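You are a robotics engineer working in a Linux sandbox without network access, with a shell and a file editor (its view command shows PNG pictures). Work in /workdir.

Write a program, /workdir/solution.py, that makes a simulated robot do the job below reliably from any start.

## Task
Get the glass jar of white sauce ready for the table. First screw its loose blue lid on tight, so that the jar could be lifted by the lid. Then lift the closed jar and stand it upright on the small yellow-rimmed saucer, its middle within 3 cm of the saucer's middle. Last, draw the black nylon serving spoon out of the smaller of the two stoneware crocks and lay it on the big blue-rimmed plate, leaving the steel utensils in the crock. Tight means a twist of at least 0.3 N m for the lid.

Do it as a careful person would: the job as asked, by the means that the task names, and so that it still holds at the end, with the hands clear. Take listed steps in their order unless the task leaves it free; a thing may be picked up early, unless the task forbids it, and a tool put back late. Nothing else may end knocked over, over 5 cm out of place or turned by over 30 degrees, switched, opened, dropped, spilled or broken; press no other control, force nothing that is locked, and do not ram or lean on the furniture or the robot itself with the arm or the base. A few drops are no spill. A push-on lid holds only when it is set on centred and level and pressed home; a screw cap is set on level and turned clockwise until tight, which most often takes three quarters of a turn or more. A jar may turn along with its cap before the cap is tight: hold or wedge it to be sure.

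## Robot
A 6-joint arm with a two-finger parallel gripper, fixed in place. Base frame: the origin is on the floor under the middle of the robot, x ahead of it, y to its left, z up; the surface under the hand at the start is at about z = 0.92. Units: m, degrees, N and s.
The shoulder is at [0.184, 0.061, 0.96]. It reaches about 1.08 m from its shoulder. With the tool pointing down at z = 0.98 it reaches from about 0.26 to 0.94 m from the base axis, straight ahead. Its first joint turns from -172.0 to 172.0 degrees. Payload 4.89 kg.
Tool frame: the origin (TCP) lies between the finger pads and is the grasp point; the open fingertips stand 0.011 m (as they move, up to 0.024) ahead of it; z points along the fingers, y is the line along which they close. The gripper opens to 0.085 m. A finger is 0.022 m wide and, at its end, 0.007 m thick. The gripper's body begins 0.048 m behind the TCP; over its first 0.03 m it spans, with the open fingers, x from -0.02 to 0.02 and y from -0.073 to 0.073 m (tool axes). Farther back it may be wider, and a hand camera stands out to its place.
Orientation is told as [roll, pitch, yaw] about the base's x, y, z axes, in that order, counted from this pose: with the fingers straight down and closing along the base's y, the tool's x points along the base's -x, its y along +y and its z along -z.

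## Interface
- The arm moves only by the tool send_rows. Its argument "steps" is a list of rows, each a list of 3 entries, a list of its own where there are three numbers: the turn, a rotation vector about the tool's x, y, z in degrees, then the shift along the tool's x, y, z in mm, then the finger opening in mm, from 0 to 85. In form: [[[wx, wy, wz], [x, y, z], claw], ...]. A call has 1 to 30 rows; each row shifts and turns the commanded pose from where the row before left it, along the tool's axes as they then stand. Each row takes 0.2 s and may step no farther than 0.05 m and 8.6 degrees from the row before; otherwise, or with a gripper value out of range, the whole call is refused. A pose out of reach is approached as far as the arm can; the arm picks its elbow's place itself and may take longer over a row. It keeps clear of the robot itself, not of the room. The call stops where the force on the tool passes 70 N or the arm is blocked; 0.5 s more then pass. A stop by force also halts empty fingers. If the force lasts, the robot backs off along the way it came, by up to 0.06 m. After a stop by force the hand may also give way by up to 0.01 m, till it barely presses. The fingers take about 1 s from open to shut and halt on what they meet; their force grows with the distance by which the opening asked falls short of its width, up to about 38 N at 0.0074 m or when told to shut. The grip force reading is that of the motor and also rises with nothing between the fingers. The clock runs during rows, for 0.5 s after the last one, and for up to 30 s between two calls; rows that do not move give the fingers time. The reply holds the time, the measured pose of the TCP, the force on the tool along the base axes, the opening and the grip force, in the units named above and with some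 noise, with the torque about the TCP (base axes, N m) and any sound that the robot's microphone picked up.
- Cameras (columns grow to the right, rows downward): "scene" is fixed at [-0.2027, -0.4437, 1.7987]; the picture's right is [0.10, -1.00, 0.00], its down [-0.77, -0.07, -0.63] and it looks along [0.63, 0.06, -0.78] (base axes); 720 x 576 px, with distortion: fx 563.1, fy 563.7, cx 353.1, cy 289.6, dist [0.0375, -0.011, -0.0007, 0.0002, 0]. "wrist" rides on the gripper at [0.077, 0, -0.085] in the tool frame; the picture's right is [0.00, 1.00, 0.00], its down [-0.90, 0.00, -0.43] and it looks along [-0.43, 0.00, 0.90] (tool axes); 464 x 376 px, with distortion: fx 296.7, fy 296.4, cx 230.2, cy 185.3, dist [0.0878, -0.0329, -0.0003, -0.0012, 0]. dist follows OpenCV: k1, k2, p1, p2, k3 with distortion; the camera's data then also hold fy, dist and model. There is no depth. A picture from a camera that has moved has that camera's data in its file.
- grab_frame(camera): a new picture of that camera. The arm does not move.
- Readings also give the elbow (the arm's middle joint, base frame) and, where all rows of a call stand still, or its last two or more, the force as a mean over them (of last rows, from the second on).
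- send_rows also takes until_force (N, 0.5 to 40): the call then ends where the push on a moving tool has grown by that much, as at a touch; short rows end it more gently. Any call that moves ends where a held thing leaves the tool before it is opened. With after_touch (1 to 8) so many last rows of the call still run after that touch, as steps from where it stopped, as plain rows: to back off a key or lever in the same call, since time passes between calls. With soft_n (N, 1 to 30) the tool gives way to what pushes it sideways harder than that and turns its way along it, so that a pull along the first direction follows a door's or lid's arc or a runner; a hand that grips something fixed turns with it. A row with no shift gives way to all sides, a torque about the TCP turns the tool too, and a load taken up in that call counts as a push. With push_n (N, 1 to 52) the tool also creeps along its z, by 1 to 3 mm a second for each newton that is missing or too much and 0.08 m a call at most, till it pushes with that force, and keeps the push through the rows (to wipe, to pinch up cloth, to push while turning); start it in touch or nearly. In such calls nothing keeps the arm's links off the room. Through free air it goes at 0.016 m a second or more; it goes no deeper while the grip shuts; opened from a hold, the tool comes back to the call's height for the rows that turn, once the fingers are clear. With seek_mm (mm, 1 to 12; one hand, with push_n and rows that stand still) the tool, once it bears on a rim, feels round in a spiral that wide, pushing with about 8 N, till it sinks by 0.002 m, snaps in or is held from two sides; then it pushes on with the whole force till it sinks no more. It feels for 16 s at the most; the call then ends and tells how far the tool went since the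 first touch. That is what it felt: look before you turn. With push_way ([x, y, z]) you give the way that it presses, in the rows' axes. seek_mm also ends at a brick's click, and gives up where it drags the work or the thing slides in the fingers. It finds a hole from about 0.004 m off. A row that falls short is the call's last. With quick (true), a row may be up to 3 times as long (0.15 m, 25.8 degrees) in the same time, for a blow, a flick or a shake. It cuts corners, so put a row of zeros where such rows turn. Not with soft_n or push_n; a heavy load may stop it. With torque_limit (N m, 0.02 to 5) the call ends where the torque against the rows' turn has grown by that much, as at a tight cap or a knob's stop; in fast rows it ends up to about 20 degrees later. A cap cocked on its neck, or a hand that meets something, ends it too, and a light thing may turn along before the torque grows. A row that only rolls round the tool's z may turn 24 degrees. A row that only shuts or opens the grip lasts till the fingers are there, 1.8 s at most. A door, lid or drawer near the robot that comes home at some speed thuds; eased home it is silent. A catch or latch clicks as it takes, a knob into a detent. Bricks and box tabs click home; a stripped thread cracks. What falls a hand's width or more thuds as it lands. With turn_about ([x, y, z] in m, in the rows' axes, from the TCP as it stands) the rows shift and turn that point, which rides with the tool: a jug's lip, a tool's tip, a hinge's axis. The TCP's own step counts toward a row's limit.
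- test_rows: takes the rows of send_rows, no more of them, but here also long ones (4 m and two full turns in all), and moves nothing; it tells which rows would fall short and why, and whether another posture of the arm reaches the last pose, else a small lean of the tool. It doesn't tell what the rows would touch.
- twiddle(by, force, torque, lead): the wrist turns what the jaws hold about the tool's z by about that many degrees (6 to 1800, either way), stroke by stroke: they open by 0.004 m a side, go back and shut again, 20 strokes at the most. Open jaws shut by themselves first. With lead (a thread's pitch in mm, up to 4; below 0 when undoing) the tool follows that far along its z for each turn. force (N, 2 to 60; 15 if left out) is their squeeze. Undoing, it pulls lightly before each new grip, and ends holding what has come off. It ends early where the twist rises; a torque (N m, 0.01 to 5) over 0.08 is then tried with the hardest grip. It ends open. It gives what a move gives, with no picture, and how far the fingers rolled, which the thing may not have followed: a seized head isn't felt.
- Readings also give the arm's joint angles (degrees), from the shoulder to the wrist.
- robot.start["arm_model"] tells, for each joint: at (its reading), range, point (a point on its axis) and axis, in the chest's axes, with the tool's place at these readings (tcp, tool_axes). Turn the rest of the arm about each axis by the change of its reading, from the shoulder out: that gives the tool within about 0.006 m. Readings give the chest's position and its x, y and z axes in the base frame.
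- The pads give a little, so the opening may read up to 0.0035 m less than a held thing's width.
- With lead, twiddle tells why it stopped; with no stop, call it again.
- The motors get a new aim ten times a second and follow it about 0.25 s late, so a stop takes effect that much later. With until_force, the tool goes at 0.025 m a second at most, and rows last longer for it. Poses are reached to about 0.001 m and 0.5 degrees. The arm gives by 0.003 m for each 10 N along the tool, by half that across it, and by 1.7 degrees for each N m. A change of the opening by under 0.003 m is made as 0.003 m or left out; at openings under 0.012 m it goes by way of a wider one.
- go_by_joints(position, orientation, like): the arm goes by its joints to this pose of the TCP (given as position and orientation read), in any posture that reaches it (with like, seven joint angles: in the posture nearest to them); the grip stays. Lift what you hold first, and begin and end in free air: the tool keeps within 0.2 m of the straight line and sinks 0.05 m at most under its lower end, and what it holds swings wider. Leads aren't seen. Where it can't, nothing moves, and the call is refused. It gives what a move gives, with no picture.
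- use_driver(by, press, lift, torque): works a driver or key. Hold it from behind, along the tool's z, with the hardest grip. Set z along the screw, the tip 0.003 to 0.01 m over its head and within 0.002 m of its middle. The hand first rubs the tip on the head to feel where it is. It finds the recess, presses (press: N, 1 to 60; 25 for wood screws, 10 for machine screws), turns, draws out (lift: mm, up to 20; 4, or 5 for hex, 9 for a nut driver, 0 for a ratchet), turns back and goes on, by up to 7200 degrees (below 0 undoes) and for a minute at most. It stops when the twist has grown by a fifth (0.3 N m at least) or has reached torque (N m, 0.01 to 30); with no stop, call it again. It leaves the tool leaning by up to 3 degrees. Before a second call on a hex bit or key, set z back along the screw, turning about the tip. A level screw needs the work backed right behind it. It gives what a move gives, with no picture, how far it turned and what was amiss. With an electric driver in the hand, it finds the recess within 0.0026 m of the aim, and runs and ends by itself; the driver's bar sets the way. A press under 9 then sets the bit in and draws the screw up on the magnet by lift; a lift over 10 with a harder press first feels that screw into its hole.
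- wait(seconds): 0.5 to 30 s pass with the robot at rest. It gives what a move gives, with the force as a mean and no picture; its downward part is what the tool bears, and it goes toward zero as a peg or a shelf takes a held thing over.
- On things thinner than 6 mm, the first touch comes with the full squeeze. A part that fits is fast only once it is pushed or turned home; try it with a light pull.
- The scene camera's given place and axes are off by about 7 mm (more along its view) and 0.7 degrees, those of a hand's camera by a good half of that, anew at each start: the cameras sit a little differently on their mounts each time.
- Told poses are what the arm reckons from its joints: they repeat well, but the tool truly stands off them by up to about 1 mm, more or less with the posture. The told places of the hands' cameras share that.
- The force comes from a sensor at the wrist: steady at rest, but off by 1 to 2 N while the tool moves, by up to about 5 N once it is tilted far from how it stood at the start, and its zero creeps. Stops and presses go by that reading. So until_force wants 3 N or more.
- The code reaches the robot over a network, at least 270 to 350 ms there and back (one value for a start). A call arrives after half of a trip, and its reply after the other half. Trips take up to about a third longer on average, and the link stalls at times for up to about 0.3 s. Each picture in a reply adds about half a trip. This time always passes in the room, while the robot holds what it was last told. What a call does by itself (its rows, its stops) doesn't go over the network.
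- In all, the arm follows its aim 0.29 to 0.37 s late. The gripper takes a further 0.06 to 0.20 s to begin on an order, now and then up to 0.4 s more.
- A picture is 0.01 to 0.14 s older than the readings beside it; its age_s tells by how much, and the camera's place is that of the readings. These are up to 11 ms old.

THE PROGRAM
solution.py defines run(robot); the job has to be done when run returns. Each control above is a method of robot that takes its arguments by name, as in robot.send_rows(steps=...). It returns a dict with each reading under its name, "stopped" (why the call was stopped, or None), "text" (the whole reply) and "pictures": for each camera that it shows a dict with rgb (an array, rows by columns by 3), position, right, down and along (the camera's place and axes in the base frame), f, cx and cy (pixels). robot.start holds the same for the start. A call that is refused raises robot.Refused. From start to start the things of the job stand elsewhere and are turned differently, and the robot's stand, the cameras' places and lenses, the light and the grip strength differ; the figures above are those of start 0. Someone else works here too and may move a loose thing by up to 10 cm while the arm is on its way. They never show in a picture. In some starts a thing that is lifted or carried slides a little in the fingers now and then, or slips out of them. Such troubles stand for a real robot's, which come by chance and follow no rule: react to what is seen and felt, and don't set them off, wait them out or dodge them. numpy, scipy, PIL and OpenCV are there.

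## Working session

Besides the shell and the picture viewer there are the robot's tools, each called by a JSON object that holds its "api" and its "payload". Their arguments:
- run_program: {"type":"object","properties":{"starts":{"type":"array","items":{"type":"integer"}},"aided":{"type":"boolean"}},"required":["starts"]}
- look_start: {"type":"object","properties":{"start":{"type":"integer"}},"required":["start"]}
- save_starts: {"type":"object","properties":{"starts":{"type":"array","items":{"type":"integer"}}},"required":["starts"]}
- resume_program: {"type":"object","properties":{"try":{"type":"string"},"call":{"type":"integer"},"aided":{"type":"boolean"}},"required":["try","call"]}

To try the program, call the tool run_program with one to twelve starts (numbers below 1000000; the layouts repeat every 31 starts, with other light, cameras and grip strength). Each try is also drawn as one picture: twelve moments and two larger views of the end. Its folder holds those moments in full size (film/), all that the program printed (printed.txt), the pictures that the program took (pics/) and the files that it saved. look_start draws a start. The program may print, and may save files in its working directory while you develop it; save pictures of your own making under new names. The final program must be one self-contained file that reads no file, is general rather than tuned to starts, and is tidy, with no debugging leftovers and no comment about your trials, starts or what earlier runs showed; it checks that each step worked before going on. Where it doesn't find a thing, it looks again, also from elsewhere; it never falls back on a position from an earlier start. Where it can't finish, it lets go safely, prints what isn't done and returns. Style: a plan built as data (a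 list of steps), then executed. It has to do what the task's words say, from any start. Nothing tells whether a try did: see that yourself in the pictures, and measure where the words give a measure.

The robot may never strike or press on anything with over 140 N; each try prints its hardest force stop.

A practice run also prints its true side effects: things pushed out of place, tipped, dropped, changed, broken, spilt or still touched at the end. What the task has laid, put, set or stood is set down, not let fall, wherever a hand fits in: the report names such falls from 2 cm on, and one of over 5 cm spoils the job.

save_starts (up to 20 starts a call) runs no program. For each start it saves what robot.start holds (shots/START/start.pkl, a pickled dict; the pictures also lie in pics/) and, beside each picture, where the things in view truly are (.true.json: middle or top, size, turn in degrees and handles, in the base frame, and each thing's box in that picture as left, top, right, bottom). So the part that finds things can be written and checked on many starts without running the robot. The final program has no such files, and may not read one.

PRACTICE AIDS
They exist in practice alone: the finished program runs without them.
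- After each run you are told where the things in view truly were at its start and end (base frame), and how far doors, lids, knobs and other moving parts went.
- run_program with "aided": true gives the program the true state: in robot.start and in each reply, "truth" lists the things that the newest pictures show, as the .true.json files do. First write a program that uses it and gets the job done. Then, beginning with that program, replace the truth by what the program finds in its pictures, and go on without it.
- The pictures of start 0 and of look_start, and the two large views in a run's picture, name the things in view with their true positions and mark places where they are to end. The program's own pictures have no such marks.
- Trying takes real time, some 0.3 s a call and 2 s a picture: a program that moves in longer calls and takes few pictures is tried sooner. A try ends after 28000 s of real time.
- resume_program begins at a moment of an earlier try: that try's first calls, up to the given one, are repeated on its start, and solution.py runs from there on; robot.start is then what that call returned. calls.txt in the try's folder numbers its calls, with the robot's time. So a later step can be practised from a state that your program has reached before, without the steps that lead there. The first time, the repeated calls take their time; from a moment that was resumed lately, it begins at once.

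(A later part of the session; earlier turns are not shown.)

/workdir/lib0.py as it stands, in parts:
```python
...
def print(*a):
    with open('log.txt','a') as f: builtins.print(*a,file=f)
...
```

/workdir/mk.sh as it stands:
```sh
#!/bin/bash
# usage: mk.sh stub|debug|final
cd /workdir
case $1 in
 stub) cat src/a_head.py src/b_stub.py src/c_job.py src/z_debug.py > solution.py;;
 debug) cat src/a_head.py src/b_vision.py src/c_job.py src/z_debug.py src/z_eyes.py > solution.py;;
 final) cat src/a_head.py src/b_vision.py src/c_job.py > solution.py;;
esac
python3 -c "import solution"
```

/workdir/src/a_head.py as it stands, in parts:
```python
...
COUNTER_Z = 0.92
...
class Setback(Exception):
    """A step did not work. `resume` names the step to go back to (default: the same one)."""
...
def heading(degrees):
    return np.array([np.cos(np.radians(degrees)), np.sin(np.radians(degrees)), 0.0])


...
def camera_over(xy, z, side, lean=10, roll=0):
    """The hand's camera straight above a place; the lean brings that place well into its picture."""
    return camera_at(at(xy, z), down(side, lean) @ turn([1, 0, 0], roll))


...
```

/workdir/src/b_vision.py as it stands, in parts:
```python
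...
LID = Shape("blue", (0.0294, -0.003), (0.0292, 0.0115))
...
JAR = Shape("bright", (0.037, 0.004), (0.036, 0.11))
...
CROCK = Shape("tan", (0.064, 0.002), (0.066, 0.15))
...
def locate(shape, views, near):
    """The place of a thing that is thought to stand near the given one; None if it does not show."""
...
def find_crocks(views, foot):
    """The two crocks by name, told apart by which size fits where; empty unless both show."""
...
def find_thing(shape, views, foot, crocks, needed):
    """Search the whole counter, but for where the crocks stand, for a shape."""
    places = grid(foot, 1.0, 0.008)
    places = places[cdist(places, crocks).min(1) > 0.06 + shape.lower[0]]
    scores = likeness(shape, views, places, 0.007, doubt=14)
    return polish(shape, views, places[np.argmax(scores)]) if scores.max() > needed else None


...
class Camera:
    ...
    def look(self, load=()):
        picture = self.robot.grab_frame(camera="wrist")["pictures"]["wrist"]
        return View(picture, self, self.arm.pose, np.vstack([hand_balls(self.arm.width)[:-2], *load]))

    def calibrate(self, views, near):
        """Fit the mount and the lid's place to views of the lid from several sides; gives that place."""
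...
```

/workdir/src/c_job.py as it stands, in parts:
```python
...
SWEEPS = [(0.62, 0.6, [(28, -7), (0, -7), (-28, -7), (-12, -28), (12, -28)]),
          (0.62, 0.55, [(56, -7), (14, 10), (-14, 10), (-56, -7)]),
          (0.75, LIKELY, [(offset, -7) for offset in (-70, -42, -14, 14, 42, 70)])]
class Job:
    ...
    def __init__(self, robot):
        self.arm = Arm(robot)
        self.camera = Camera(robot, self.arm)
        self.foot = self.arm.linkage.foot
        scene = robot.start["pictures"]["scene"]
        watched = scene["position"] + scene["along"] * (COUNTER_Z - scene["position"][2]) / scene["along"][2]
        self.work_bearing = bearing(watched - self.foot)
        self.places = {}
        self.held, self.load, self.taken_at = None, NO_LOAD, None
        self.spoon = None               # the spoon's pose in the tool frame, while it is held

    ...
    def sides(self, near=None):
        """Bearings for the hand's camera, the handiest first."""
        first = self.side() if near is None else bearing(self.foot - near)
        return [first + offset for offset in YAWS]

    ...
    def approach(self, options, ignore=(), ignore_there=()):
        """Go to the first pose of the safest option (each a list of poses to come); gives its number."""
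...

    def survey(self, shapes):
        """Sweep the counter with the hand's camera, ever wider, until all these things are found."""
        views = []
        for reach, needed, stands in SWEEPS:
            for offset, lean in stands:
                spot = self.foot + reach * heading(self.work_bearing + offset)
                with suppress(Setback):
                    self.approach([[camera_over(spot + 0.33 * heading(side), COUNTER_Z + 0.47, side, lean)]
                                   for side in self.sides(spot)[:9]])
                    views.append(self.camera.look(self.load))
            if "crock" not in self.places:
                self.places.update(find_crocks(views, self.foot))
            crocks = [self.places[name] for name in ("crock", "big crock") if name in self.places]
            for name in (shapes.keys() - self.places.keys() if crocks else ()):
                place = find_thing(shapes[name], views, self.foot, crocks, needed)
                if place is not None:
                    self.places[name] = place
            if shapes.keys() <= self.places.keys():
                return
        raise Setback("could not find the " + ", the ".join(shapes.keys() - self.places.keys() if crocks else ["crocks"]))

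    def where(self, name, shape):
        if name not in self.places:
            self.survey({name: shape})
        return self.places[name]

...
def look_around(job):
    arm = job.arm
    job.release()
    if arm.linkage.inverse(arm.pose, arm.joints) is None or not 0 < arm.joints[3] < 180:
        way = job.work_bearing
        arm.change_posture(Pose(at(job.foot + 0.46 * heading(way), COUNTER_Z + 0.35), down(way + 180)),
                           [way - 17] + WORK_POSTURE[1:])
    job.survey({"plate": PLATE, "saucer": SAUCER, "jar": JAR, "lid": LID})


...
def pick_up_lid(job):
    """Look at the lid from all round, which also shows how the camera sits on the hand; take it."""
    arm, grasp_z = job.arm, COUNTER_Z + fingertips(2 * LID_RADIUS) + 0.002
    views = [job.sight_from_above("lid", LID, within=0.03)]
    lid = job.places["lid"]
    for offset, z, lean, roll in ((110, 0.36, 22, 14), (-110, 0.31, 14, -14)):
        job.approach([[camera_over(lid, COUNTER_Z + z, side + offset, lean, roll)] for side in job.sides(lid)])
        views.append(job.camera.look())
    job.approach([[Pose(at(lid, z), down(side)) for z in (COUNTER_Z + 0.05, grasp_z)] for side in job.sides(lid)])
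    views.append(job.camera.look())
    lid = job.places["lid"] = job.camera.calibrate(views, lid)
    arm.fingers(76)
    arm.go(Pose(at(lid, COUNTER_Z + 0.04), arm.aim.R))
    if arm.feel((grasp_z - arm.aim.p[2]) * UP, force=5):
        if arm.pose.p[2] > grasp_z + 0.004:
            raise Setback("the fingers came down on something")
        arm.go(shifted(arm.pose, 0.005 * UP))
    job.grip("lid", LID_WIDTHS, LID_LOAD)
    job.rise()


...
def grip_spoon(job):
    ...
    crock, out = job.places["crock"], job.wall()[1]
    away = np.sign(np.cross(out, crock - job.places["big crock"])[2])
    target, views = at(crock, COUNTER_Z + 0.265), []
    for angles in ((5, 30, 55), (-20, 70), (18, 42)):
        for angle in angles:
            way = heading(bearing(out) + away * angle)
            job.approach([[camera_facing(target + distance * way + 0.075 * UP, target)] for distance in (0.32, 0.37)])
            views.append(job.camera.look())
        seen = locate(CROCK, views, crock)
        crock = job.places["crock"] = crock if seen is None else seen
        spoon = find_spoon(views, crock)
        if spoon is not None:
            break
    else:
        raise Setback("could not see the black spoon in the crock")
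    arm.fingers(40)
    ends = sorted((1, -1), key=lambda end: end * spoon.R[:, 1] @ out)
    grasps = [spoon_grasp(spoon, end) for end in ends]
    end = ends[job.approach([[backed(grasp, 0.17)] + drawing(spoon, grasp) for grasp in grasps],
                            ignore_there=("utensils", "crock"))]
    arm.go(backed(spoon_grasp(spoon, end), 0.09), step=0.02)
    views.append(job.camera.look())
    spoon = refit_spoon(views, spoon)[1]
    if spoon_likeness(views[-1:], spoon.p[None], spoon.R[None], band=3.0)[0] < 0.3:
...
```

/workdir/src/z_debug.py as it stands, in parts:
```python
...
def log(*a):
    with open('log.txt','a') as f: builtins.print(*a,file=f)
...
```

```bash
cd /workdir; for s in 0 5 1; do echo == $s; grep -E "crocks|find_thing|locate|hold|mount|spoon [0-9]|SETBACK" runs/021_start$s/log.txt | sed 's/  */ /g' | cut -c1-110; done
```

```text
== 0
 crocks [0.7 0.67] {'crock': [0.626, -0.661], 'big crock': [0.771, -0.545]}
 find_thing PLATE 0.87 [ 0.4711 -0.2177] err [0.1 3.3]
 find_thing JAR 0.84 [ 0.4554 -0.5592] err [3.4 4.8]
 find_thing LID 0.86 [ 0.1896 -0.453 ] err [ 4.6 -1. ]
 find_thing SAUCER 0.66 [ 0.294 -0.7472] err [ 6. -0.2]
 locate LID 0.80 [ 0.1857 -0.4484] err [0.7 3.6]
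 locate LID 0.81 [ 0.1876 -0.4499] err [3.6 2.1]
 locate LID 0.80 [ 0.1883 -0.4515] err [4.3 0.5]
 locate LID 0.80 [ 0.1883 -0.4514] err [4.3 0.6]
 locate LID 0.80 [ 0.1794 -0.4502] err [-4.6 1.8]
 locate LID 0.80 [ 0.1837 -0.4585] err [-0.3 -6.5]
 locate LID 0.81 [ 0.1879 -0.4497] err [3.9 2.3]
 mount [-3.3 2.5 -1.5] [ 0.25 -0.39 0.41] err [-0.1 -1.2]
 locate JAR 0.79 [ 0.4504 -0.5618] err [-1.6 2.2]
 locate JAR_MOUTH 0.79 [ 0.4514 -0.5648] err [-0.6 -0.8]
 hold 0.85 [0.1 0.4 6.4] err [-2.4 0.2 -0.3]
 locate JAR 0.82 [ 0.4517 -0.5639] err [-0.3 0.1]
 hold 0.86 [-0. 0.4 7.2] err [-2. 0.4 0.4]
 locate LID_ON_JAR 0.80 [ 0.4518 -0.5643] err [-0.2 -1.3]
 locate LID_ON_JAR 0.81 [ 0.4523 -0.5633] err [ 0.3 -0.3]
 locate LID_ON_JAR 0.80 [ 0.4519 -0.5645] err [-1.1 -1.5]
 locate LID_ON_JAR 0.81 [ 0.4522 -0.5646] err [-0.8 -1.6]
 locate SAUCER 0.80 [ 0.2874 -0.7483] err [-0.6 -1.3]
 locate LID_ON_JAR 0.80 [ 0.4512 -0.5665] err [-0.8 -0.5]
 locate LID_ON_JAR 0.81 [ 0.4516 -0.5662] err [-0.4 -0.2]
 locate SAUCER 0.70 [ 0.2878 -0.7476] err [-0.2 -0.6]
 locate LID_ON_JAR 0.80 [ 0.286 -0.7492] err [ 0. -1.2]
 locate SAUCER 0.80 [ 0.2879 -0.7478] err [-0.1 -0.8]
STEP take hold of the black spoon
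 locate CROCK 0.42 None 
 spoon 0.86 [ 0.575 -0.742 1.186] [-0.28 -0.36 0.89] [-0.76 0.65 0.02]
 spoon 0.86 [ 0.576 -0.742 1.186] [-0.29 -0.35 0.89] [-0.76 0.66 0.01]
 spoon 0.34 [ 0.651 -0.759 1.168] [ 0.19 -0.5 0.85] [ 0.97 0.25 -0.07]
 spoon 0.82 [ 0.576 -0.743 1.185] [-0.3 -0.35 0.89] [-0.76 0.65 0. ]
 locate PLATE 0.62 [ 0.4687 -0.2203] err [-2.3 0.7]
 locate PLATE 0.71 [ 0.4713 -0.2235] err [ 0.3 -2.5]
== 5
 crocks [0.6 0.63] {'crock': [0.687, -0.652], 'big crock': [0.831, -0.539]}
 find_thing SAUCER 0.83 [ 0.2386 -0.6712] err [ 2.6 11.8]
 find_thing PLATE 0.82 [ 0.583 -0.2579] err [-8. 12.1]
 find_thing LID 0.84 [ 0.256 -0.4427] err [-1. 7.3]
 find_thing JAR 0.78 [ 0.4812 -0.5848] err [-3.8 12.2]
 locate LID 0.80 [ 0.2523 -0.4446] err [-4.7 5.4]
 locate LID 0.81 [ 0.2516 -0.4462] err [-5.4 3.8]
 locate LID 0.80 [ 0.2525 -0.4451] err [-4.5 4.9]
 locate LID 0.80 [ 0.2525 -0.4451] err [-4.5 4.9]
 locate LID 0.80 [ 0.2541 -0.4574] err [-2.9 -7.4]
 locate LID 0.80 [ 0.2627 -0.4481] err [5.7 1.9]
 locate LID 0.81 [ 0.2518 -0.446 ] err [-5.2 4. ]
 mount [ 5.2 5. -3.1] [-0.39 -0.57 0.42] err [ 0.4 -0. ]
 locate JAR 0.79 [ 0.4848 -0.5937] err [-0.2 3.3]
 locate JAR_MOUTH 0.77 [ 0.4856 -0.5967] err [0.6 0.3]
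 hold 0.84 [-0.5 0.1 5.8] err [-0.5 -0. -0.3]
 locate JAR 0.81 [ 0.4853 -0.5951] err [0.3 1.9]
 hold 0.82 [-0.9 -0.2 5.8] err [ 0. -0.1 -0.3]
 locate LID_ON_JAR 0.80 [ 0.4856 -0.5962] err [ 0.6 -0.2]
 locate LID_ON_JAR 0.81 [ 0.4865 -0.5946] err [1.5 1.4]
 locate LID_ON_JAR 0.80 [ 0.4853 -0.5964] err [ 0.3 -0.4]
 locate LID_ON_JAR 0.81 [ 0.4856 -0.5948] err [0.6 1.2]
 locate SAUCER 0.80 [ 0.2363 -0.6826] err [0.3 0.4]
 locate LID_ON_JAR 0.80 [ 0.4846 -0.5963] err [-0.4 -0.3]
 locate LID_ON_JAR 0.81 [ 0.4847 -0.5953] err [-0.3 0.7]
 locate SAUCER 0.69 [ 0.2365 -0.6822] err [0.5 0.8]
 locate LID_ON_JAR 0.80 [ 0.2365 -0.6827] err [ 0.5 -0.7]
 locate SAUCER 0.80 [ 0.2367 -0.6825] err [0.7 0.5]
STEP take hold of the black spoon
 locate CROCK 0.40 None 
 spoon 0.87 [ 0.646 -0.738 1.187] [-0.31 -0.32 0.89] [-0.74 0.67 -0.02]
 spoon 0.42 [ 0.63 -0.715 1.2 ] [-0.32 -0.27 0.91] [-0.08 0.96 0.26]
 spoon 0.37 [ 0.662 -0.58 1.202] [-0.19 0.47 0.86] [-0.81 0.42 -0.41]
 spoon 0.84 [ 0.647 -0.74 1.187] [-0.29 -0.35 0.89] [-0.74 0.67 0.02]
 locate PLATE 0.65 [ 0.5926 -0.2675] err [1.6 2.5]
 locate PLATE 0.63 [ 0.5953 -0.2681] err [4.3 1.9]
 locate PLATE 0.71 [ 0.5891 -0.2705] err [-1.9 -0.5]
== 1
 crocks [0.72 0.7 ] {'crock': [0.691, -0.663], 'big crock': [0.839, -0.548]}
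 find_thing JAR 0.93 [ 0.4844 -0.4413] err [-2.6 3.7]
 find_thing SAUCER 0.82 [ 0.228 -0.5356] err [-3. 3.4]
 find_thing PLATE 0.85 [ 0.6668 -0.206 ] err [-2.2 2. ]
 find_thing LID 0.83 [ 0.3492 -0.3552] err [-1.8 0.8]
 locate LID 0.80 [ 0.3481 -0.3561] err [-2.9 -0.1]
 locate LID 0.81 [ 0.3483 -0.3547] err [-2.7 1.3]
 locate LID 0.80 [ 0.3483 -0.3544] err [-2.7 1.6]
 locate LID 0.80 [ 0.3482 -0.3543] err [-2.8 1.7]
 locate LID 0.80 [ 0.3511 -0.3578] err [ 0.1 -1.8]
 locate LID 0.80 [ 0.354 -0.3526] err [3. 3.4]
 locate LID 0.81 [ 0.3476 -0.3547] err [-3.4 1.3]
 mount [2.2 2.5 4.3] [ 0.09 -0.05 -0.42] err [0.1 0.3]
 locate JAR 0.80 [ 0.4892 -0.4416] err [2.2 3.4]
 locate JAR_MOUTH 0.79 [ 0.4868 -0.4444] err [-0.2 0.6]
 hold 0.85 [-0.4 0.3 6. ] err [0.1 1. 0.5]
 locate JAR 0.82 [ 0.4873 -0.4423] err [0.3 2.7]
 hold 0.85 [-0.4 0.3 6.1] err [ 0. 0.5 -0.1]
 locate LID_ON_JAR 0.80 [ 0.486 -0.4427] err [0. 0.3]
 locate LID_ON_JAR 0.81 [ 0.4867 -0.4427] err [0.7 0.3]
 locate LID_ON_JAR 0.80 [ 0.4866 -0.4418] err [0.6 1.2]
 locate LID_ON_JAR 0.81 [ 0.4856 -0.4423] err [-0.4 0.7]
 locate SAUCER 0.80 [ 0.2308 -0.5379] err [-0.2 1.1]
 locate LID_ON_JAR 0.80 [ 0.4872 -0.4408] err [0.2 1.2]
 locate LID_ON_JAR 0.81 [ 0.4868 -0.4402] err [-0.2 1.8]
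 locate SAUCER 0.69 [ 0.231 -0.5377] err [0. 1.3]
 locate LID_ON_JAR 0.80 [ 0.2294 -0.5346] err [-0.6 1.4]
 locate SAUCER 0.80 [ 0.2311 -0.5379] err [0.1 1.1]
STEP take hold of the black spoon
 locate CROCK 0.46 [ 0.6936 -0.6645] 
 spoon 0.87 [ 0.647 -0.739 1.187] [-0.28 -0.34 0.9 ] [-0.77 0.64 0. ]
 spoon 0.43 [ 0.634 -0.716 1.194] [-0.31 -0.33 0.89] [-0.21 0.94 0.27]
 spoon 0.35 [ 0.643 -0.582 1.186] [-0.32 0.41 0.85] [0.9 0.41 0.14]
 spoon 0.79 [ 0.648 -0.739 1.185] [-0.3 -0.34 0.89] [-0.76 0.65 -0.01]
 locate PLATE 0.61 [ 0.6688 -0.2069] err [-0.2 1.1]
 locate PLATE 0.70 [ 0.671 -0.2068] err [2. 1.2]
```

View /workdir/runs/021_start0/film.png

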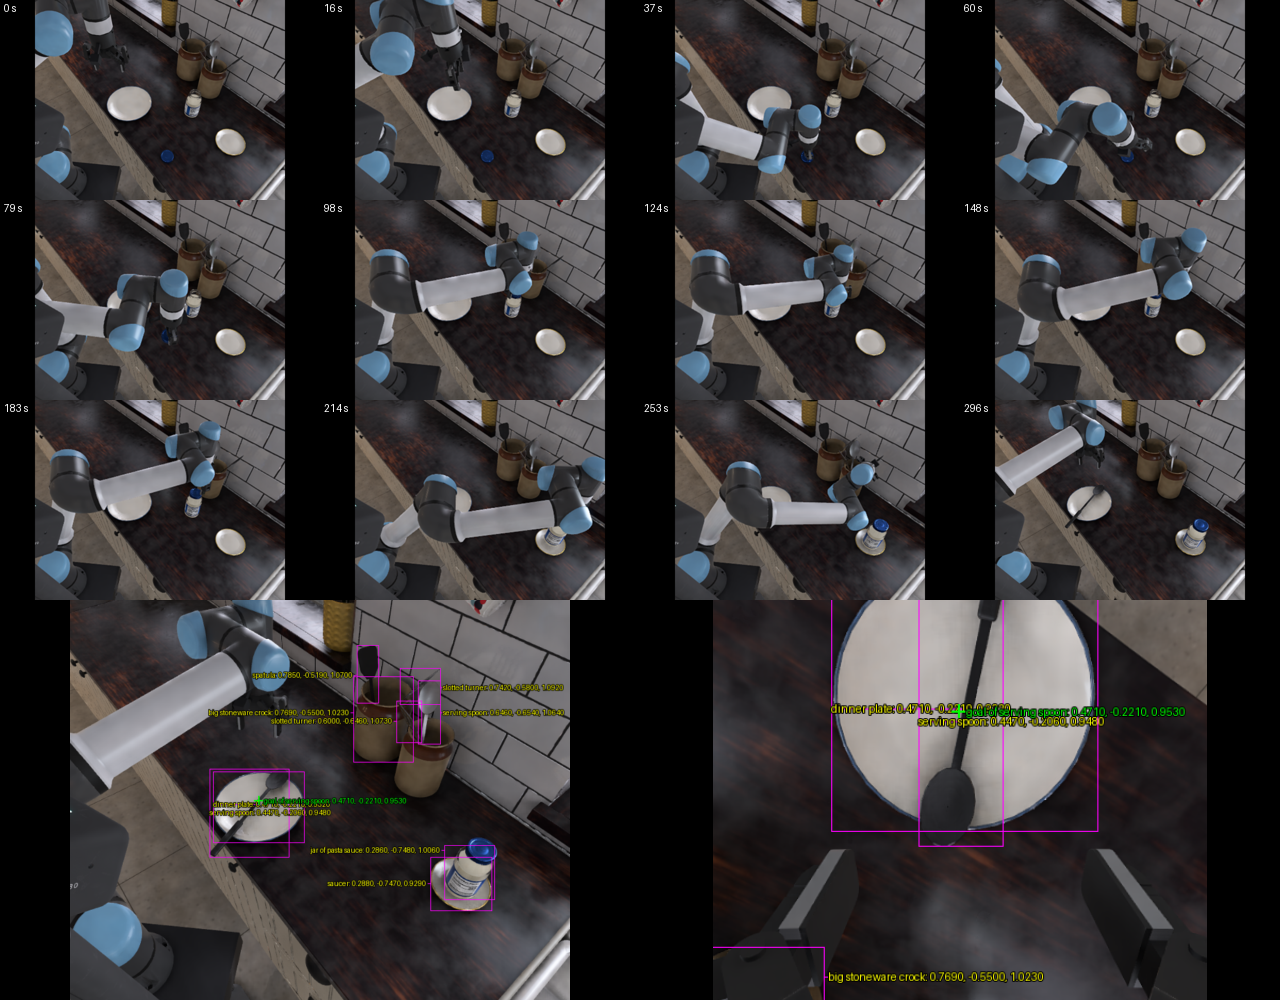

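```bash
cd /workdir; python3 - <<'EOF'
p='src/c_job.py';s=open(p).read()
a=s.index("    def survey(");b=s.index("    def where(")
s=s[:a]+'''    def survey(self, shapes, crocks_too=False):
        """Sweep the counter with the hand's camera, ever wider, until all these things are found."""
        views, missing = [], dict(shapes)
        for reach, needed, stands in SWEEPS:
            for offset, lean in stands:
                spot = self.foot + reach * heading(self.work_bearing + offset)
                with suppress(Setback):
                    self.approach([[camera_over(spot + 0.33 * heading(side), COUNTER_Z + 0.47, side, lean)]
                                   for side in self.sides(spot)[:9]])
                    views.append(self.camera.look(self.load))
            if crocks_too and not self.note_crocks(views):
                continue
            crocks_too, crocks = False, [self.places["crock"], self.places["big crock"]]
            for name, shape in list(missing.items()):
                place = find_thing(shape, views, self.foot, crocks, needed)
                if place is not None:
                    self.places[name] = place
                    del missing[name]
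            if not missing:
                return
        raise Setback("could not find the " + ("crocks" if crocks_too else ", the ".join(missing)))

    def note_crocks(self, views):
        found = find_crocks(views, self.foot)
        if found:
            self.places.update(found)
            self.crock_views = views
        return bool(found)

'''+s[b:]
s=s.replace("        self.places = {}\n","        self.places, self.crock_views = {}, []\n")
s=s.replace('"jar": JAR, "lid": LID})','"jar": JAR, "lid": LID}, crocks_too=True)')
s=s.replace('''job.camera.calibrate(views, lid)
''','''job.camera.calibrate(views, lid)
    job.note_crocks(job.crock_views)
''')
s=s.replace('''        seen = locate(CROCK, views, crock)
        crock = job.places["crock"] = crock if seen is None else seen
''','')
s=s.replace('''    else:
        raise Setback("could not see the black spoon in the crock")''','''    else:
        job.survey({}, crocks_too=True)
        raise Setback("could not see the black spoon in the crock")''')
open(p,'w').write(s)
EOF
./mk.sh debug
cat > rep.py <<'EOF'
import sys,re,glob
for d in sorted(glob.glob('runs/%s_*'%sys.argv[1]),key=lambda d:int(d.split('start')[1])):
    t=open(d+'/log.txt').read();o=[]
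    o.append('find '+'/'.join(m for m in re.findall(r'find_thing \w+ ([\d.]+)',t))+' cr '+re.search(r'crocks (\[.*?\])',t).group(1))
    o.append('hold '+' '.join(re.sub(r'\s+',' ',m) for m in re.findall(r'hold [\d.]+ (\[.*?\])',t)))
    s=t[t.find('STEP set the lid'):]
    o.append('touch '+' '.join(re.findall(r"until_force': 4\}.*?p \[.*?, .*?, (.*?)\]",s))+(' SEEK%d'%s.count('seek_mm') if 'seek_mm' in s else ''))
    tz=re.findall(r"push_n': 46\} 3 .*?Tz (\S+)",t);o.append('nudges %d %s'%(len(tz),tz[-3:]))
    o.append('spoon w '+' '.join(re.findall(r' w (0.00\d+) 3\d',t[t.find('STEP take hold'):])[:1]))
    print(d[5:],' | '.join(o))
    for l in t.split('\n'):
        if 'SETBACK' in l or ' None' in l: print('      ',l.strip()[:150])
EOF
```

```text
(no output)
```

{"api": "run_program", "payload": {"starts": [31,32,33,34,35,36,37,38,39,40,41,42], "aided": true}}

```text
start 31: the program ran to its end; ended at 193 s after 139 calls; force stops 0; side effects: none; picture: runs/022_start31/film.png
truly, at the start (base frame, m): jar of pasta sauce middle [0.452, -0.564, 0.999], turned 55.0 degrees; saucer middle [0.288, -0.747, 0.929], turned -70.0 degrees; serving spoon middle [0.614, -0.696, 1.077], turned -130.0 degrees; dinner plate middle [0.471, -0.221, 0.932], turned -176.0 degrees; lid middle [0.185, -0.452, 0.927], turned 135.0 degrees
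truly, at the end (base frame, m): jar of pasta sauce middle [0.456, -0.566, 0.999], turned 44.0 degrees; saucer middle [0.288, -0.747, 0.929], turned -70.0 degrees; serving spoon middle [0.614, -0.696, 1.077], turned -130.0 degrees; dinner plate middle [0.471, -0.221, 0.932], turned -176.0 degrees; lid middle [0.456, -0.566, 1.075], turned -106.0 degrees; slotted turner middle [0.6, -0.647, 1.073], turned 117.0 degrees; serving spoon middle [0.647, -0.655, 1.064], turned -1.0 degrees; small stoneware crock middle [0.624, -0.666, 1.016], turned 135.0 degrees; slotted turner middle [0.743, -0.583, 1.092], turned -149.0 degrees; poppy mug middle [0.649, -0.697, 1.473], turned -135.0 degrees; big stoneware crock middle [0.769, -0.55, 1.023], turned 135.0 degrees; spatula middle [0.784, -0.519, 1.07], turned 29.0 degrees
screw the lid tight: there is no clear way for the arm
screw the lid tight: there is no clear way for the arm
screw the lid tight: there is no clear way for the arm
screw the lid tight: there is no clear way for the arm
Not done: screw the lid tight; lift the jar; stand the jar on the saucer; check the jar on the saucer; take hold of the black spoon; draw the spoon out of the crock; lay the spoon on the plate; check the spoon on the plate.

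start 32: the program ran to its end; ended at 180 s after 118 calls; force stops 0; side effects: none; picture: runs/022_start32/film.png
truly, at the start (base frame, m): jar of pasta sauce middle [0.487, -0.445, 0.999], turned 16.0 degrees; saucer middle [0.231, -0.539, 0.929], turned -92.0 degrees; serving spoon middle [0.685, -0.696, 1.077], turned -130.0 degrees; dinner plate middle [0.669, -0.208, 0.932], turned 135.0 degrees; lid middle [0.351, -0.356, 0.927], turned 135.0 degrees
truly, at the end (base frame, m): 
pick up the lid: the held thing slipped out of the fingers
have the lid lie top up: there is no clear way for the arm
have the lid lie top up: there is no clear way for the arm
have the lid lie top up: there is no clear way for the arm
have the lid lie top up: there is no clear way for the arm
Not done: have the lid lie top up; pick up the lid; set the lid on the jar; screw the lid tight; lift the jar; stand the jar on the saucer; check the jar on the saucer; take hold of the black spoon; draw the spoon out of the crock; lay the spoon on the plate; check the spoon on the plate.

start 33: the program ran to its end; ended at 316 s after 186 calls; force stops 0; side effects: none; picture: runs/022_start33/film.png
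truly, at the start (base frame, m): jar of pasta sauce middle [0.401, -0.542, 0.999], turned -15.0 degrees; saucer middle [0.162, -0.757, 0.93], turned 136.0 degrees; serving spoon middle [0.649, -0.661, 1.077], turned -130.0 degrees; dinner plate middle [0.508, -0.233, 0.932], turned -21.0 degrees; lid middle [0.156, -0.48, 0.927], turned 135.0 degrees; slotted turner middle [0.635, -0.611, 1.073], turned 117.0 degrees
truly, at the end (base frame, m): jar of pasta sauce middle [0.163, -0.757, 1.007], turned -54.0 degrees; saucer middle [0.162, -0.757, 0.93], turned 136.0 degrees; serving spoon middle [0.486, -0.225, 0.948], turned -24.0 degrees; dinner plate middle [0.508, -0.233, 0.932], turned -21.0 degrees; spatula middle [0.82, -0.484, 1.069], turned 29.0 degrees; slotted turner middle [0.778, -0.545, 1.092], turned -151.0 degrees; slotted turner middle [0.635, -0.611, 1.073], turned 116.0 degrees; big stoneware crock middle [0.805, -0.515, 1.023], turned 135.0 degrees; serving spoon middle [0.682, -0.618, 1.064], turned 0.0 degrees; small stoneware crock middle [0.659, -0.631, 1.016], turned 135.0 degrees
Done: the closed jar stands on the saucer and the black spoon lies on the plate.

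start 34: the program ran to its end; ended at 291 s after 168 calls; force stops 0; side effects: none; picture: runs/022_start34/film.png
truly, at the start (base frame, m): jar of pasta sauce middle [0.333, -0.466, 0.999], turned -122.0 degrees; saucer middle [0.132, -0.674, 0.929], turned 73.0 degrees; serving spoon middle [0.614, -0.626, 1.077], turned -130.0 degrees; dinner plate middle [0.518, -0.199, 0.932], turned 51.0 degrees; lid middle [0.225, -0.341, 0.927], turned 135.0 degrees
truly, at the end (base frame, m): jar of pasta sauce middle [0.132, -0.674, 1.006], turned -174.0 degrees; saucer middle [0.132, -0.674, 0.929], turned 74.0 degrees; serving spoon middle [0.487, -0.186, 0.948], turned -31.0 degrees; dinner plate middle [0.519, -0.199, 0.932], turned 51.0 degrees; spatula middle [0.785, -0.449, 1.069], turned 29.0 degrees; slotted turner middle [0.741, -0.508, 1.092], turned -151.0 degrees; slotted turner middle [0.599, -0.575, 1.074], turned 114.0 degrees; big stoneware crock middle [0.769, -0.479, 1.023], turned 135.0 degrees; serving spoon middle [0.646, -0.581, 1.064], turned 1.0 degrees; small stoneware crock middle [0.624, -0.595, 1.016], turned 135.0 degrees; poppy mug middle [0.753, -0.52, 1.473], turned -133.0 degrees
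truly, parts that move: sink-side top drawer slides from 0 (shut) to 420 (open) mm: 0 at the start, 0 to 0 on the way, 0 at the end
Done: the closed jar stands on the saucer and the black spoon lies on the plate.

start 35: the program ran to its end; ended at 333 s after 217 calls; force stops 0; side effects: none; picture: runs/022_start35/film.png
truly, at the start (base frame, m): jar of pasta sauce middle [0.371, -0.627, 0.999], turned -21.0 degrees; saucer middle [0.258, -0.781, 0.929], turned -124.0 degrees; serving spoon middle [0.685, -0.696, 1.077], turned -130.0 degrees; dinner plate middle [0.506, -0.397, 0.932], turned 62.0 degrees
truly, at the end (base frame, m): jar of pasta sauce middle [0.258, -0.782, 1.006], turned -48.0 degrees; saucer middle [0.258, -0.781, 0.929], turned -124.0 degrees; serving spoon middle [0.491, -0.371, 0.948], turned -57.0 degrees; dinner plate middle [0.506, -0.397, 0.932], turned 62.0 degrees; slotted turner middle [0.671, -0.646, 1.073], turned 116.0 degrees; serving spoon middle [0.717, -0.654, 1.064], turned 0.0 degrees; slotted turner middle [0.813, -0.581, 1.092], turned -150.0 degrees; small stoneware crock middle [0.694, -0.666, 1.016], turned 135.0 degrees; spatula middle [0.855, -0.519, 1.07], turned 29.0 degrees; big stoneware crock middle [0.84, -0.55, 1.023], turned 135.0 degrees; poppy mug middle [0.719, -0.697, 1.473], turned -135.0 degrees; poppy mug middle [0.824, -0.591, 1.473], turned -133.0 degrees
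truly, parts that move: blind cord pull turns from -1 (shut) to 40 (open) degrees: 0 at the start, 0 to 0 on the way, 0 at the end; hot tap turns from 0 (shut) to 80 (open) degrees: 0 at the start, 0 to 0 on the way, 0 at the end; tap spout turns from -45 (shut) to 45 (open) degrees: 0 at the start, 0 to 0 on the way, 0 at the end
set the lid on the jar: the lid sits on the jar's rim
Done: the closed jar stands on the saucer and the black spoon lies on the plate.

start 36: the program ran to its end; ended at 310 s after 201 calls; force stops 0; side effects: none; picture: runs/022_start36/film.png
truly, at the start (base frame, m): jar of pasta sauce middle [0.485, -0.597, 0.999], turned 127.0 degrees; saucer middle [0.236, -0.683, 0.929], turned 176.0 degrees; serving spoon middle [0.685, -0.696, 1.077], turned -130.0 degrees; dinner plate middle [0.591, -0.27, 0.932], turned -164.0 degrees; lid middle [0.257, -0.45, 0.927], turned 135.0 degrees
truly, at the end (base frame, m): jar of pasta sauce middle [0.236, -0.683, 1.006], turned 92.0 degrees; saucer middle [0.236, -0.683, 0.929], turned 176.0 degrees; serving spoon middle [0.566, -0.245, 0.948], turned -31.0 degrees; dinner plate middle [0.591, -0.27, 0.932], turned -164.0 degrees; spatula middle [0.855, -0.519, 1.07], turned 29.0 degrees; slotted turner middle [0.813, -0.581, 1.092], turned -150.0 degrees; big stoneware crock middle [0.84, -0.55, 1.023], turned 135.0 degrees; serving spoon middle [0.717, -0.654, 1.064], turned 0.0 degrees; small stoneware crock middle [0.694, -0.666, 1.016], turned 135.0 degrees; poppy mug middle [0.824, -0.591, 1.473], turned -133.0 degrees
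truly, parts that move: sink-side top drawer slides from 0 (shut) to 420 (open) mm: 0 at the start, 0 to 0 on the way, 0 at the end; hot tap turns from 0 (shut) to 80 (open) degrees: 0 at the start, 0 to 0 on the way, 0 at the end
Done: the closed jar stands on the saucer and the black spoon lies on the plate.

start 37: the program ran to its end; ended at 318 s after 170 calls; force stops 0; side effects: none; picture: runs/022_start37/film.png
truly, at the start (base frame, m): jar of pasta sauce middle [0.453, -0.373, 0.999], turned -92.0 degrees; saucer middle [0.185, -0.516, 0.929], turned -62.0 degrees; serving spoon middle [0.685, -0.626, 1.077], turned -130.0 degrees; dinner plate middle [0.544, -0.137, 0.932], turned 133.0 degrees; lid middle [0.277, -0.359, 0.927], turned 135.0 degrees
truly, at the end (base frame, m): jar of pasta sauce middle [0.184, -0.515, 1.006], turned -138.0 degrees; saucer middle [0.185, -0.516, 0.929], turned -61.0 degrees; serving spoon middle [0.494, -0.127, 0.945], turned -6.0 degrees; dinner plate middle [0.544, -0.137, 0.932], turned 133.0 degrees; spatula middle [0.855, -0.449, 1.07], turned 29.0 degrees; slotted turner middle [0.812, -0.508, 1.092], turned -151.0 degrees; big stoneware crock middle [0.84, -0.479, 1.023], turned 135.0 degrees; slotted turner middle [0.671, -0.576, 1.073], turned 116.0 degrees
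truly, parts that move: blind cord pull turns from -1 (shut) to 40 (open) degrees: 0 at the start, 0 to 0 on the way, 0 at the end
Done: the closed jar stands on the saucer and the black spoon lies on the plate.

start 38: the program ran to its end; ended at 274 s after 165 calls; force stops 0; side effects: none; picture: runs/022_start38/film.png
truly, at the start (base frame, m): jar of pasta sauce middle [0.418, -0.441, 0.999], turned 106.0 degrees; saucer middle [0.392, -0.617, 0.929], turned 49.0 degrees; serving spoon middle [0.649, -0.59, 1.077], turned -130.0 degrees; dinner plate middle [0.643, -0.092, 0.932], turned 135.0 degrees; lid middle [0.325, -0.24, 0.927], turned 135.0 degrees
truly, at the end (base frame, m): jar of pasta sauce middle [0.394, -0.618, 1.006], turned 76.0 degrees; saucer middle [0.392, -0.617, 0.929], turned 49.0 degrees; serving spoon middle [0.619, -0.079, 0.948], turned -12.0 degrees; dinner plate middle [0.643, -0.092, 0.932], turned 135.0 degrees; spatula middle [0.82, -0.413, 1.069], turned 29.0 degrees; slotted turner middle [0.778, -0.476, 1.092], turned -150.0 degrees; big stoneware crock middle [0.805, -0.444, 1.023], turned 135.0 degrees; slotted turner middle [0.635, -0.54, 1.073], turned 116.0 degrees; coral pattern mug middle [0.899, -0.376, 1.473], turned -134.0 degrees; serving spoon middle [0.682, -0.548, 1.064], turned 0.0 degrees
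truly, parts that move: hot tap turns from 0 (shut) to 80 (open) degrees: 0 at the start, 0 to 0 on the way, 0 at the end
Done: the closed jar stands on the saucer and the black spoon lies on the plate.

start 39: the program ran to its end; ended at 320 s after 190 calls; force stops 0; side effects: none; picture: runs/022_start39/film.png
truly, at the start (base frame, m): jar of pasta sauce middle [0.317, -0.489, 0.999], turned 5.0 degrees; saucer middle [0.048, -0.564, 0.929], turned -95.0 degrees; serving spoon middle [0.614, -0.626, 1.077], turned -130.0 degrees; dinner plate middle [0.576, -0.16, 0.932], turned 135.0 degrees; lid middle [0.257, -0.308, 0.927], turned 135.0 degrees; slotted turner middle [0.6, -0.576, 1.073], turned 117.0 degrees
truly, at the end (base frame, m): jar of pasta sauce middle [0.048, -0.564, 1.006], turned -38.0 degrees; saucer middle [0.048, -0.564, 0.929], turned -95.0 degrees; serving spoon middle [0.545, -0.14, 0.948], turned -21.0 degrees; dinner plate middle [0.576, -0.16, 0.932], turned 135.0 degrees; spatula middle [0.785, -0.449, 1.07], turned 29.0 degrees; slotted turner middle [0.743, -0.51, 1.092], turned -150.0 degrees; big stoneware crock middle [0.769, -0.479, 1.023], turned 135.0 degrees; slotted turner middle [0.6, -0.575, 1.073], turned 116.0 degrees; serving spoon middle [0.646, -0.583, 1.064], turned 0.0 degrees; small stoneware crock middle [0.624, -0.595, 1.016], turned 135.0 degrees
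truly, parts that move: sink-side top drawer slides from 0 (shut) to 420 (open) mm: 0 at the start, 0 to 0 on the way, 0 at the end
Done: the closed jar stands on the saucer and the black spoon lies on the plate.

start 40: the program ran to its end; ended at 464 s after 296 calls; force stops 0; side effects: none; picture: runs/022_start40/film.png
truly, at the start (base frame, m): jar of pasta sauce middle [0.508, -0.392, 0.999], turned 2.0 degrees; saucer middle [0.095, -0.531, 0.929], turned -87.0 degrees; serving spoon middle [0.649, -0.661, 1.077], turned -130.0 degrees; dinner plate middle [0.61, -0.197, 0.932], turned 135.0 degrees; lid middle [0.291, -0.345, 0.927], turned 135.0 degrees
truly, at the end (base frame, m): saucer middle [0.095, -0.531, 0.929], turned -87.0 degrees; serving spoon middle [0.576, -0.176, 0.948], turned -23.0 degrees; dinner plate middle [0.61, -0.197, 0.932], turned 135.0 degrees; spatula middle [0.82, -0.484, 1.07], turned 29.0 degrees; slotted turner middle [0.778, -0.547, 1.092], turned -149.0 degrees; big stoneware crock middle [0.805, -0.515, 1.023], turned 135.0 degrees; slotted turner middle [0.635, -0.611, 1.073], turned 116.0 degrees; serving spoon middle [0.682, -0.619, 1.064], turned -1.0 degrees; small stoneware crock middle [0.659, -0.631, 1.016], turned 135.0 degrees; coral pattern mug middle [0.899, -0.446, 1.473], turned -134.0 degrees
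lift the jar: the held thing slipped out of the fingers
lay the spoon on the plate: the plate is not where it was
lay the spoon on the plate: the plate is not where it was
Done: the closed jar stands on the saucer and the black spoon lies on the plate.

start 41: the program ran to its end; ended at 321 s after 179 calls; force stops 0; side effects: none; picture: runs/022_start41/film.png
truly, at the start (base frame, m): jar of pasta sauce middle [0.444, -0.573, 0.999], turned -122.0 degrees; saucer middle [0.236, -0.703, 0.929], turned 17.0 degrees; serving spoon middle [0.72, -0.661, 1.077], turned -130.0 degrees; dinner plate middle [0.529, -0.371, 0.932], turned 39.0 degrees; lid middle [0.285, -0.469, 0.927], turned 135.0 degrees
truly, at the end (base frame, m): jar of pasta sauce middle [0.236, -0.704, 1.006], turned -154.0 degrees; saucer middle [0.236, -0.703, 0.929], turned 17.0 degrees; serving spoon middle [0.514, -0.35, 0.948], turned -53.0 degrees; dinner plate middle [0.529, -0.371, 0.932], turned 39.0 degrees; slotted turner middle [0.705, -0.611, 1.074], turned 114.0 degrees; serving spoon middle [0.753, -0.621, 1.063], turned -3.0 degrees; slotted turner middle [0.846, -0.54, 1.09], turned -151.0 degrees; small stoneware crock middle [0.73, -0.631, 1.016], turned 135.0 degrees; spatula middle [0.891, -0.484, 1.07], turned 29.0 degrees; big stoneware crock middle [0.875, -0.515, 1.023], turned 135.0 degrees; poppy mug middle [0.755, -0.662, 1.473], turned -135.0 degrees
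truly, parts that move: sink-side top drawer slides from 0 (shut) to 420 (open) mm: 0 at the start, 0 to 0 on the way, 0 at the end; blind cord pull turns from -1 (shut) to 40 (open) degrees: 0 at the start, 0 to 0 on the way, 0 at the end; tap spout turns from -45 (shut) to 45 (open) degrees: 0 at the start, 0 to 0 on the way, 0 at the end
lift the jar: the held thing slipped out of the fingers
Done: the closed jar stands on the saucer and the black spoon lies on the plate.

start 42: the program ran to its end; ended at 291 s after 173 calls; force stops 0; side effects: none; picture: runs/022_start42/film.png
truly, at the start (base frame, m): jar of pasta sauce middle [0.487, -0.45, 0.999], turned 6.0 degrees; saucer middle [0.366, -0.717, 0.929], turned 9.0 degrees; serving spoon middle [0.685, -0.626, 1.077], turned -130.0 degrees; dinner plate middle [0.573, -0.185, 0.932], turned -39.0 degrees; lid middle [0.255, -0.382, 0.927], turned 135.0 degrees; slotted turner middle [0.671, -0.576, 1.073], turned 117.0 degrees
truly, at the end (base frame, m): jar of pasta sauce middle [0.365, -0.714, 1.006], turned -29.0 degrees; saucer middle [0.366, -0.717, 0.929], turned 9.0 degrees; serving spoon middle [0.538, -0.174, 0.948], turned -16.0 degrees; dinner plate middle [0.573, -0.185, 0.932], turned -39.0 degrees; spatula middle [0.855, -0.449, 1.069], turned 29.0 degrees; slotted turner middle [0.813, -0.51, 1.092], turned -150.0 degrees; big stoneware crock middle [0.84, -0.479, 1.023], turned 135.0 degrees; slotted turner middle [0.671, -0.575, 1.073], turned 116.0 degrees; serving spoon middle [0.717, -0.583, 1.064], turned 0.0 degrees; small stoneware crock middle [0.695, -0.596, 1.016], turned 135.0 degrees
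truly, parts that move: hot tap turns from 0 (shut) to 80 (open) degrees: 0 at the start, 0 to 0 on the way, 0 at the end; blind cord pull turns from -1 (shut) to 40 (open) degrees: 0 at the start, 0 to 0 on the way, 0 at the end; tap spout turns from -45 (shut) to 45 (open) degrees: 0 at the start, 0 to 0 on the way, 0 at the end
Done: the closed jar stands on the saucer and the black spoon lies on the plate.
```

```bash
cd /workdir; ls runs | tail -13 | tr '\n' ' '; echo; python3 rep.py 022
```

```text
021_start5 022_start31 022_start32 022_start33 022_start34 022_start35 022_start36 022_start37 022_start38 022_start39 022_start40 022_start41 022_start42 
022_start31 find 0.77/0.62/0.78/0.79 cr [0.63 0.67] | hold [-1.1 0.6 6.4] [-1.9 -0.6 8.4] | touch 1.0981 SEEK1 | nudges 13 ['0.08', '0.03', '0.03'] | spoon w 
       SETBACK Setback('there is no clear way for the arm')
       SETBACK Setback('there is no clear way for the arm')
       SETBACK Setback('there is no clear way for the arm')
       SETBACK Setback('there is no clear way for the arm')
022_start32 find 0.77/0.88/0.94/0.84 cr [0.66 0.62] | hold  | touch  | nudges 0 [] | spoon w 
       SETBACK Setback('the held thing slipped out of the fingers')
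       SETBACK Setback('there is no clear way for the arm')
       SETBACK Setback('there is no clear way for the arm')
       SETBACK Setback('there is no clear way for the arm')
       SETBACK Setback('there is no clear way for the arm')
022_start33 find 0.82/0.77/0.88/0.87 cr [0.67 0.69] | hold [-1.4 1. 6.5] [-1.7 1.7 7.2] | touch 1.0986 SEEK1 | nudges 19 ['0.34', '0.58', '0.5'] | spoon w 
022_start34 find 0.85/0.76/0.74/0.81 cr [0.7  0.53] | hold [-0.2 -0.9 6.7] [-0.8 -0.8 7.9] | touch 1.091 | nudges 20 ['0.33', '0.46', '0.6'] | spoon w 0.0029
022_start35 find 0.83/0.77/0.68/0.91 cr [0.65 0.61] | hold [-0.1 0.1 6.2] [-0.3 0. 6.5] [ 1.3 -0.3 3.3] [ 0.3 -0.1 5.5] | touch 1.0979 1.0992 SEEK2 | nudges 19 ['0.33', '0.48', '0.47'] | spoon w 
       SETBACK Setback("the lid sits on the jar's rim")
022_start36 find 0.81/0.88/0.79/0.90 cr [0.71 0.67] | hold [-1.2 -0.9 5.3] [-1. -0.8 5.9] | touch 1.0904 | nudges 19 ['0.28', '0.55', '0.67'] | spoon w 
022_start37 find 0.89/0.46/0.87/0.71/0.76 cr [0.64 0.65] | hold [-0.9 -0.5 5.8] [-1. -0.6 6. ] | touch 1.0979 SEEK1 | nudges 19 ['0.34', '0.43', '0.54'] | spoon w 0.0048
       find_thing SAUCER 0.46 None
022_start38 find 0.81/0.82/0.90/0.79 cr [0.68 0.63] | hold [-0.2 -0.3 6.7] [-0.2 -0.4 7.4] | touch 1.0912 | nudges 19 ['0.32', '0.53', '0.44'] | spoon w 
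022_start39 find 0.81/0.86/0.79/0.82 cr [0.68 0.58] | hold [-2. 0. 6.8] [-1.9 -0. 7.1] | touch 1.0982 SEEK1 | nudges 19 ['0.35', '0.51', '0.53'] | spoon w 
022_start40 find 0.78/0.87/0.90/0.85/0.74/0.74 cr [0.64 0.63] | hold [-0.1 1.1 6.9] [-0.5 1. 7. ] | touch 1.0903 | nudges 19 ['0.28', '0.55', '0.55'] | spoon w 0.0044
       SETBACK Setback('the held thing slipped out of the fingers')
       locate PLATE 0.64 None
       locate PLATE 0.52 None
       locate PLATE 0.51 None
       locate PLATE 0.56 None
       locate PLATE 0.38 None
       SETBACK Setback('the plate is not where it was')
       locate PLATE 0.64 None
       locate PLATE 0.47 None
       locate PLATE 0.43 None
       locate PLATE 0.50 None
       locate PLATE 0.58 None
       SETBACK Setback('the plate is not where it was')
022_start41 find 0.90/0.76/0.67/0.86 cr [0.68 0.59] | hold [-1.3 -1.5 6.1] [-1.9 -1.6 6.1] | touch 1.0907 | nudges 19 ['0.3', '0.49', '0.59'] | spoon w 
       SETBACK Setback('the held thing slipped out of the fingers')
022_start42 find 0.82/0.68/0.92/0.87 cr [0.62 0.62] | hold [-0.3 -0.8 5.8] [ 0. -0.9 6.2] | touch 1.0907 | nudges 19 ['0.32', '0.58', '0.61'] | spoon w 
```

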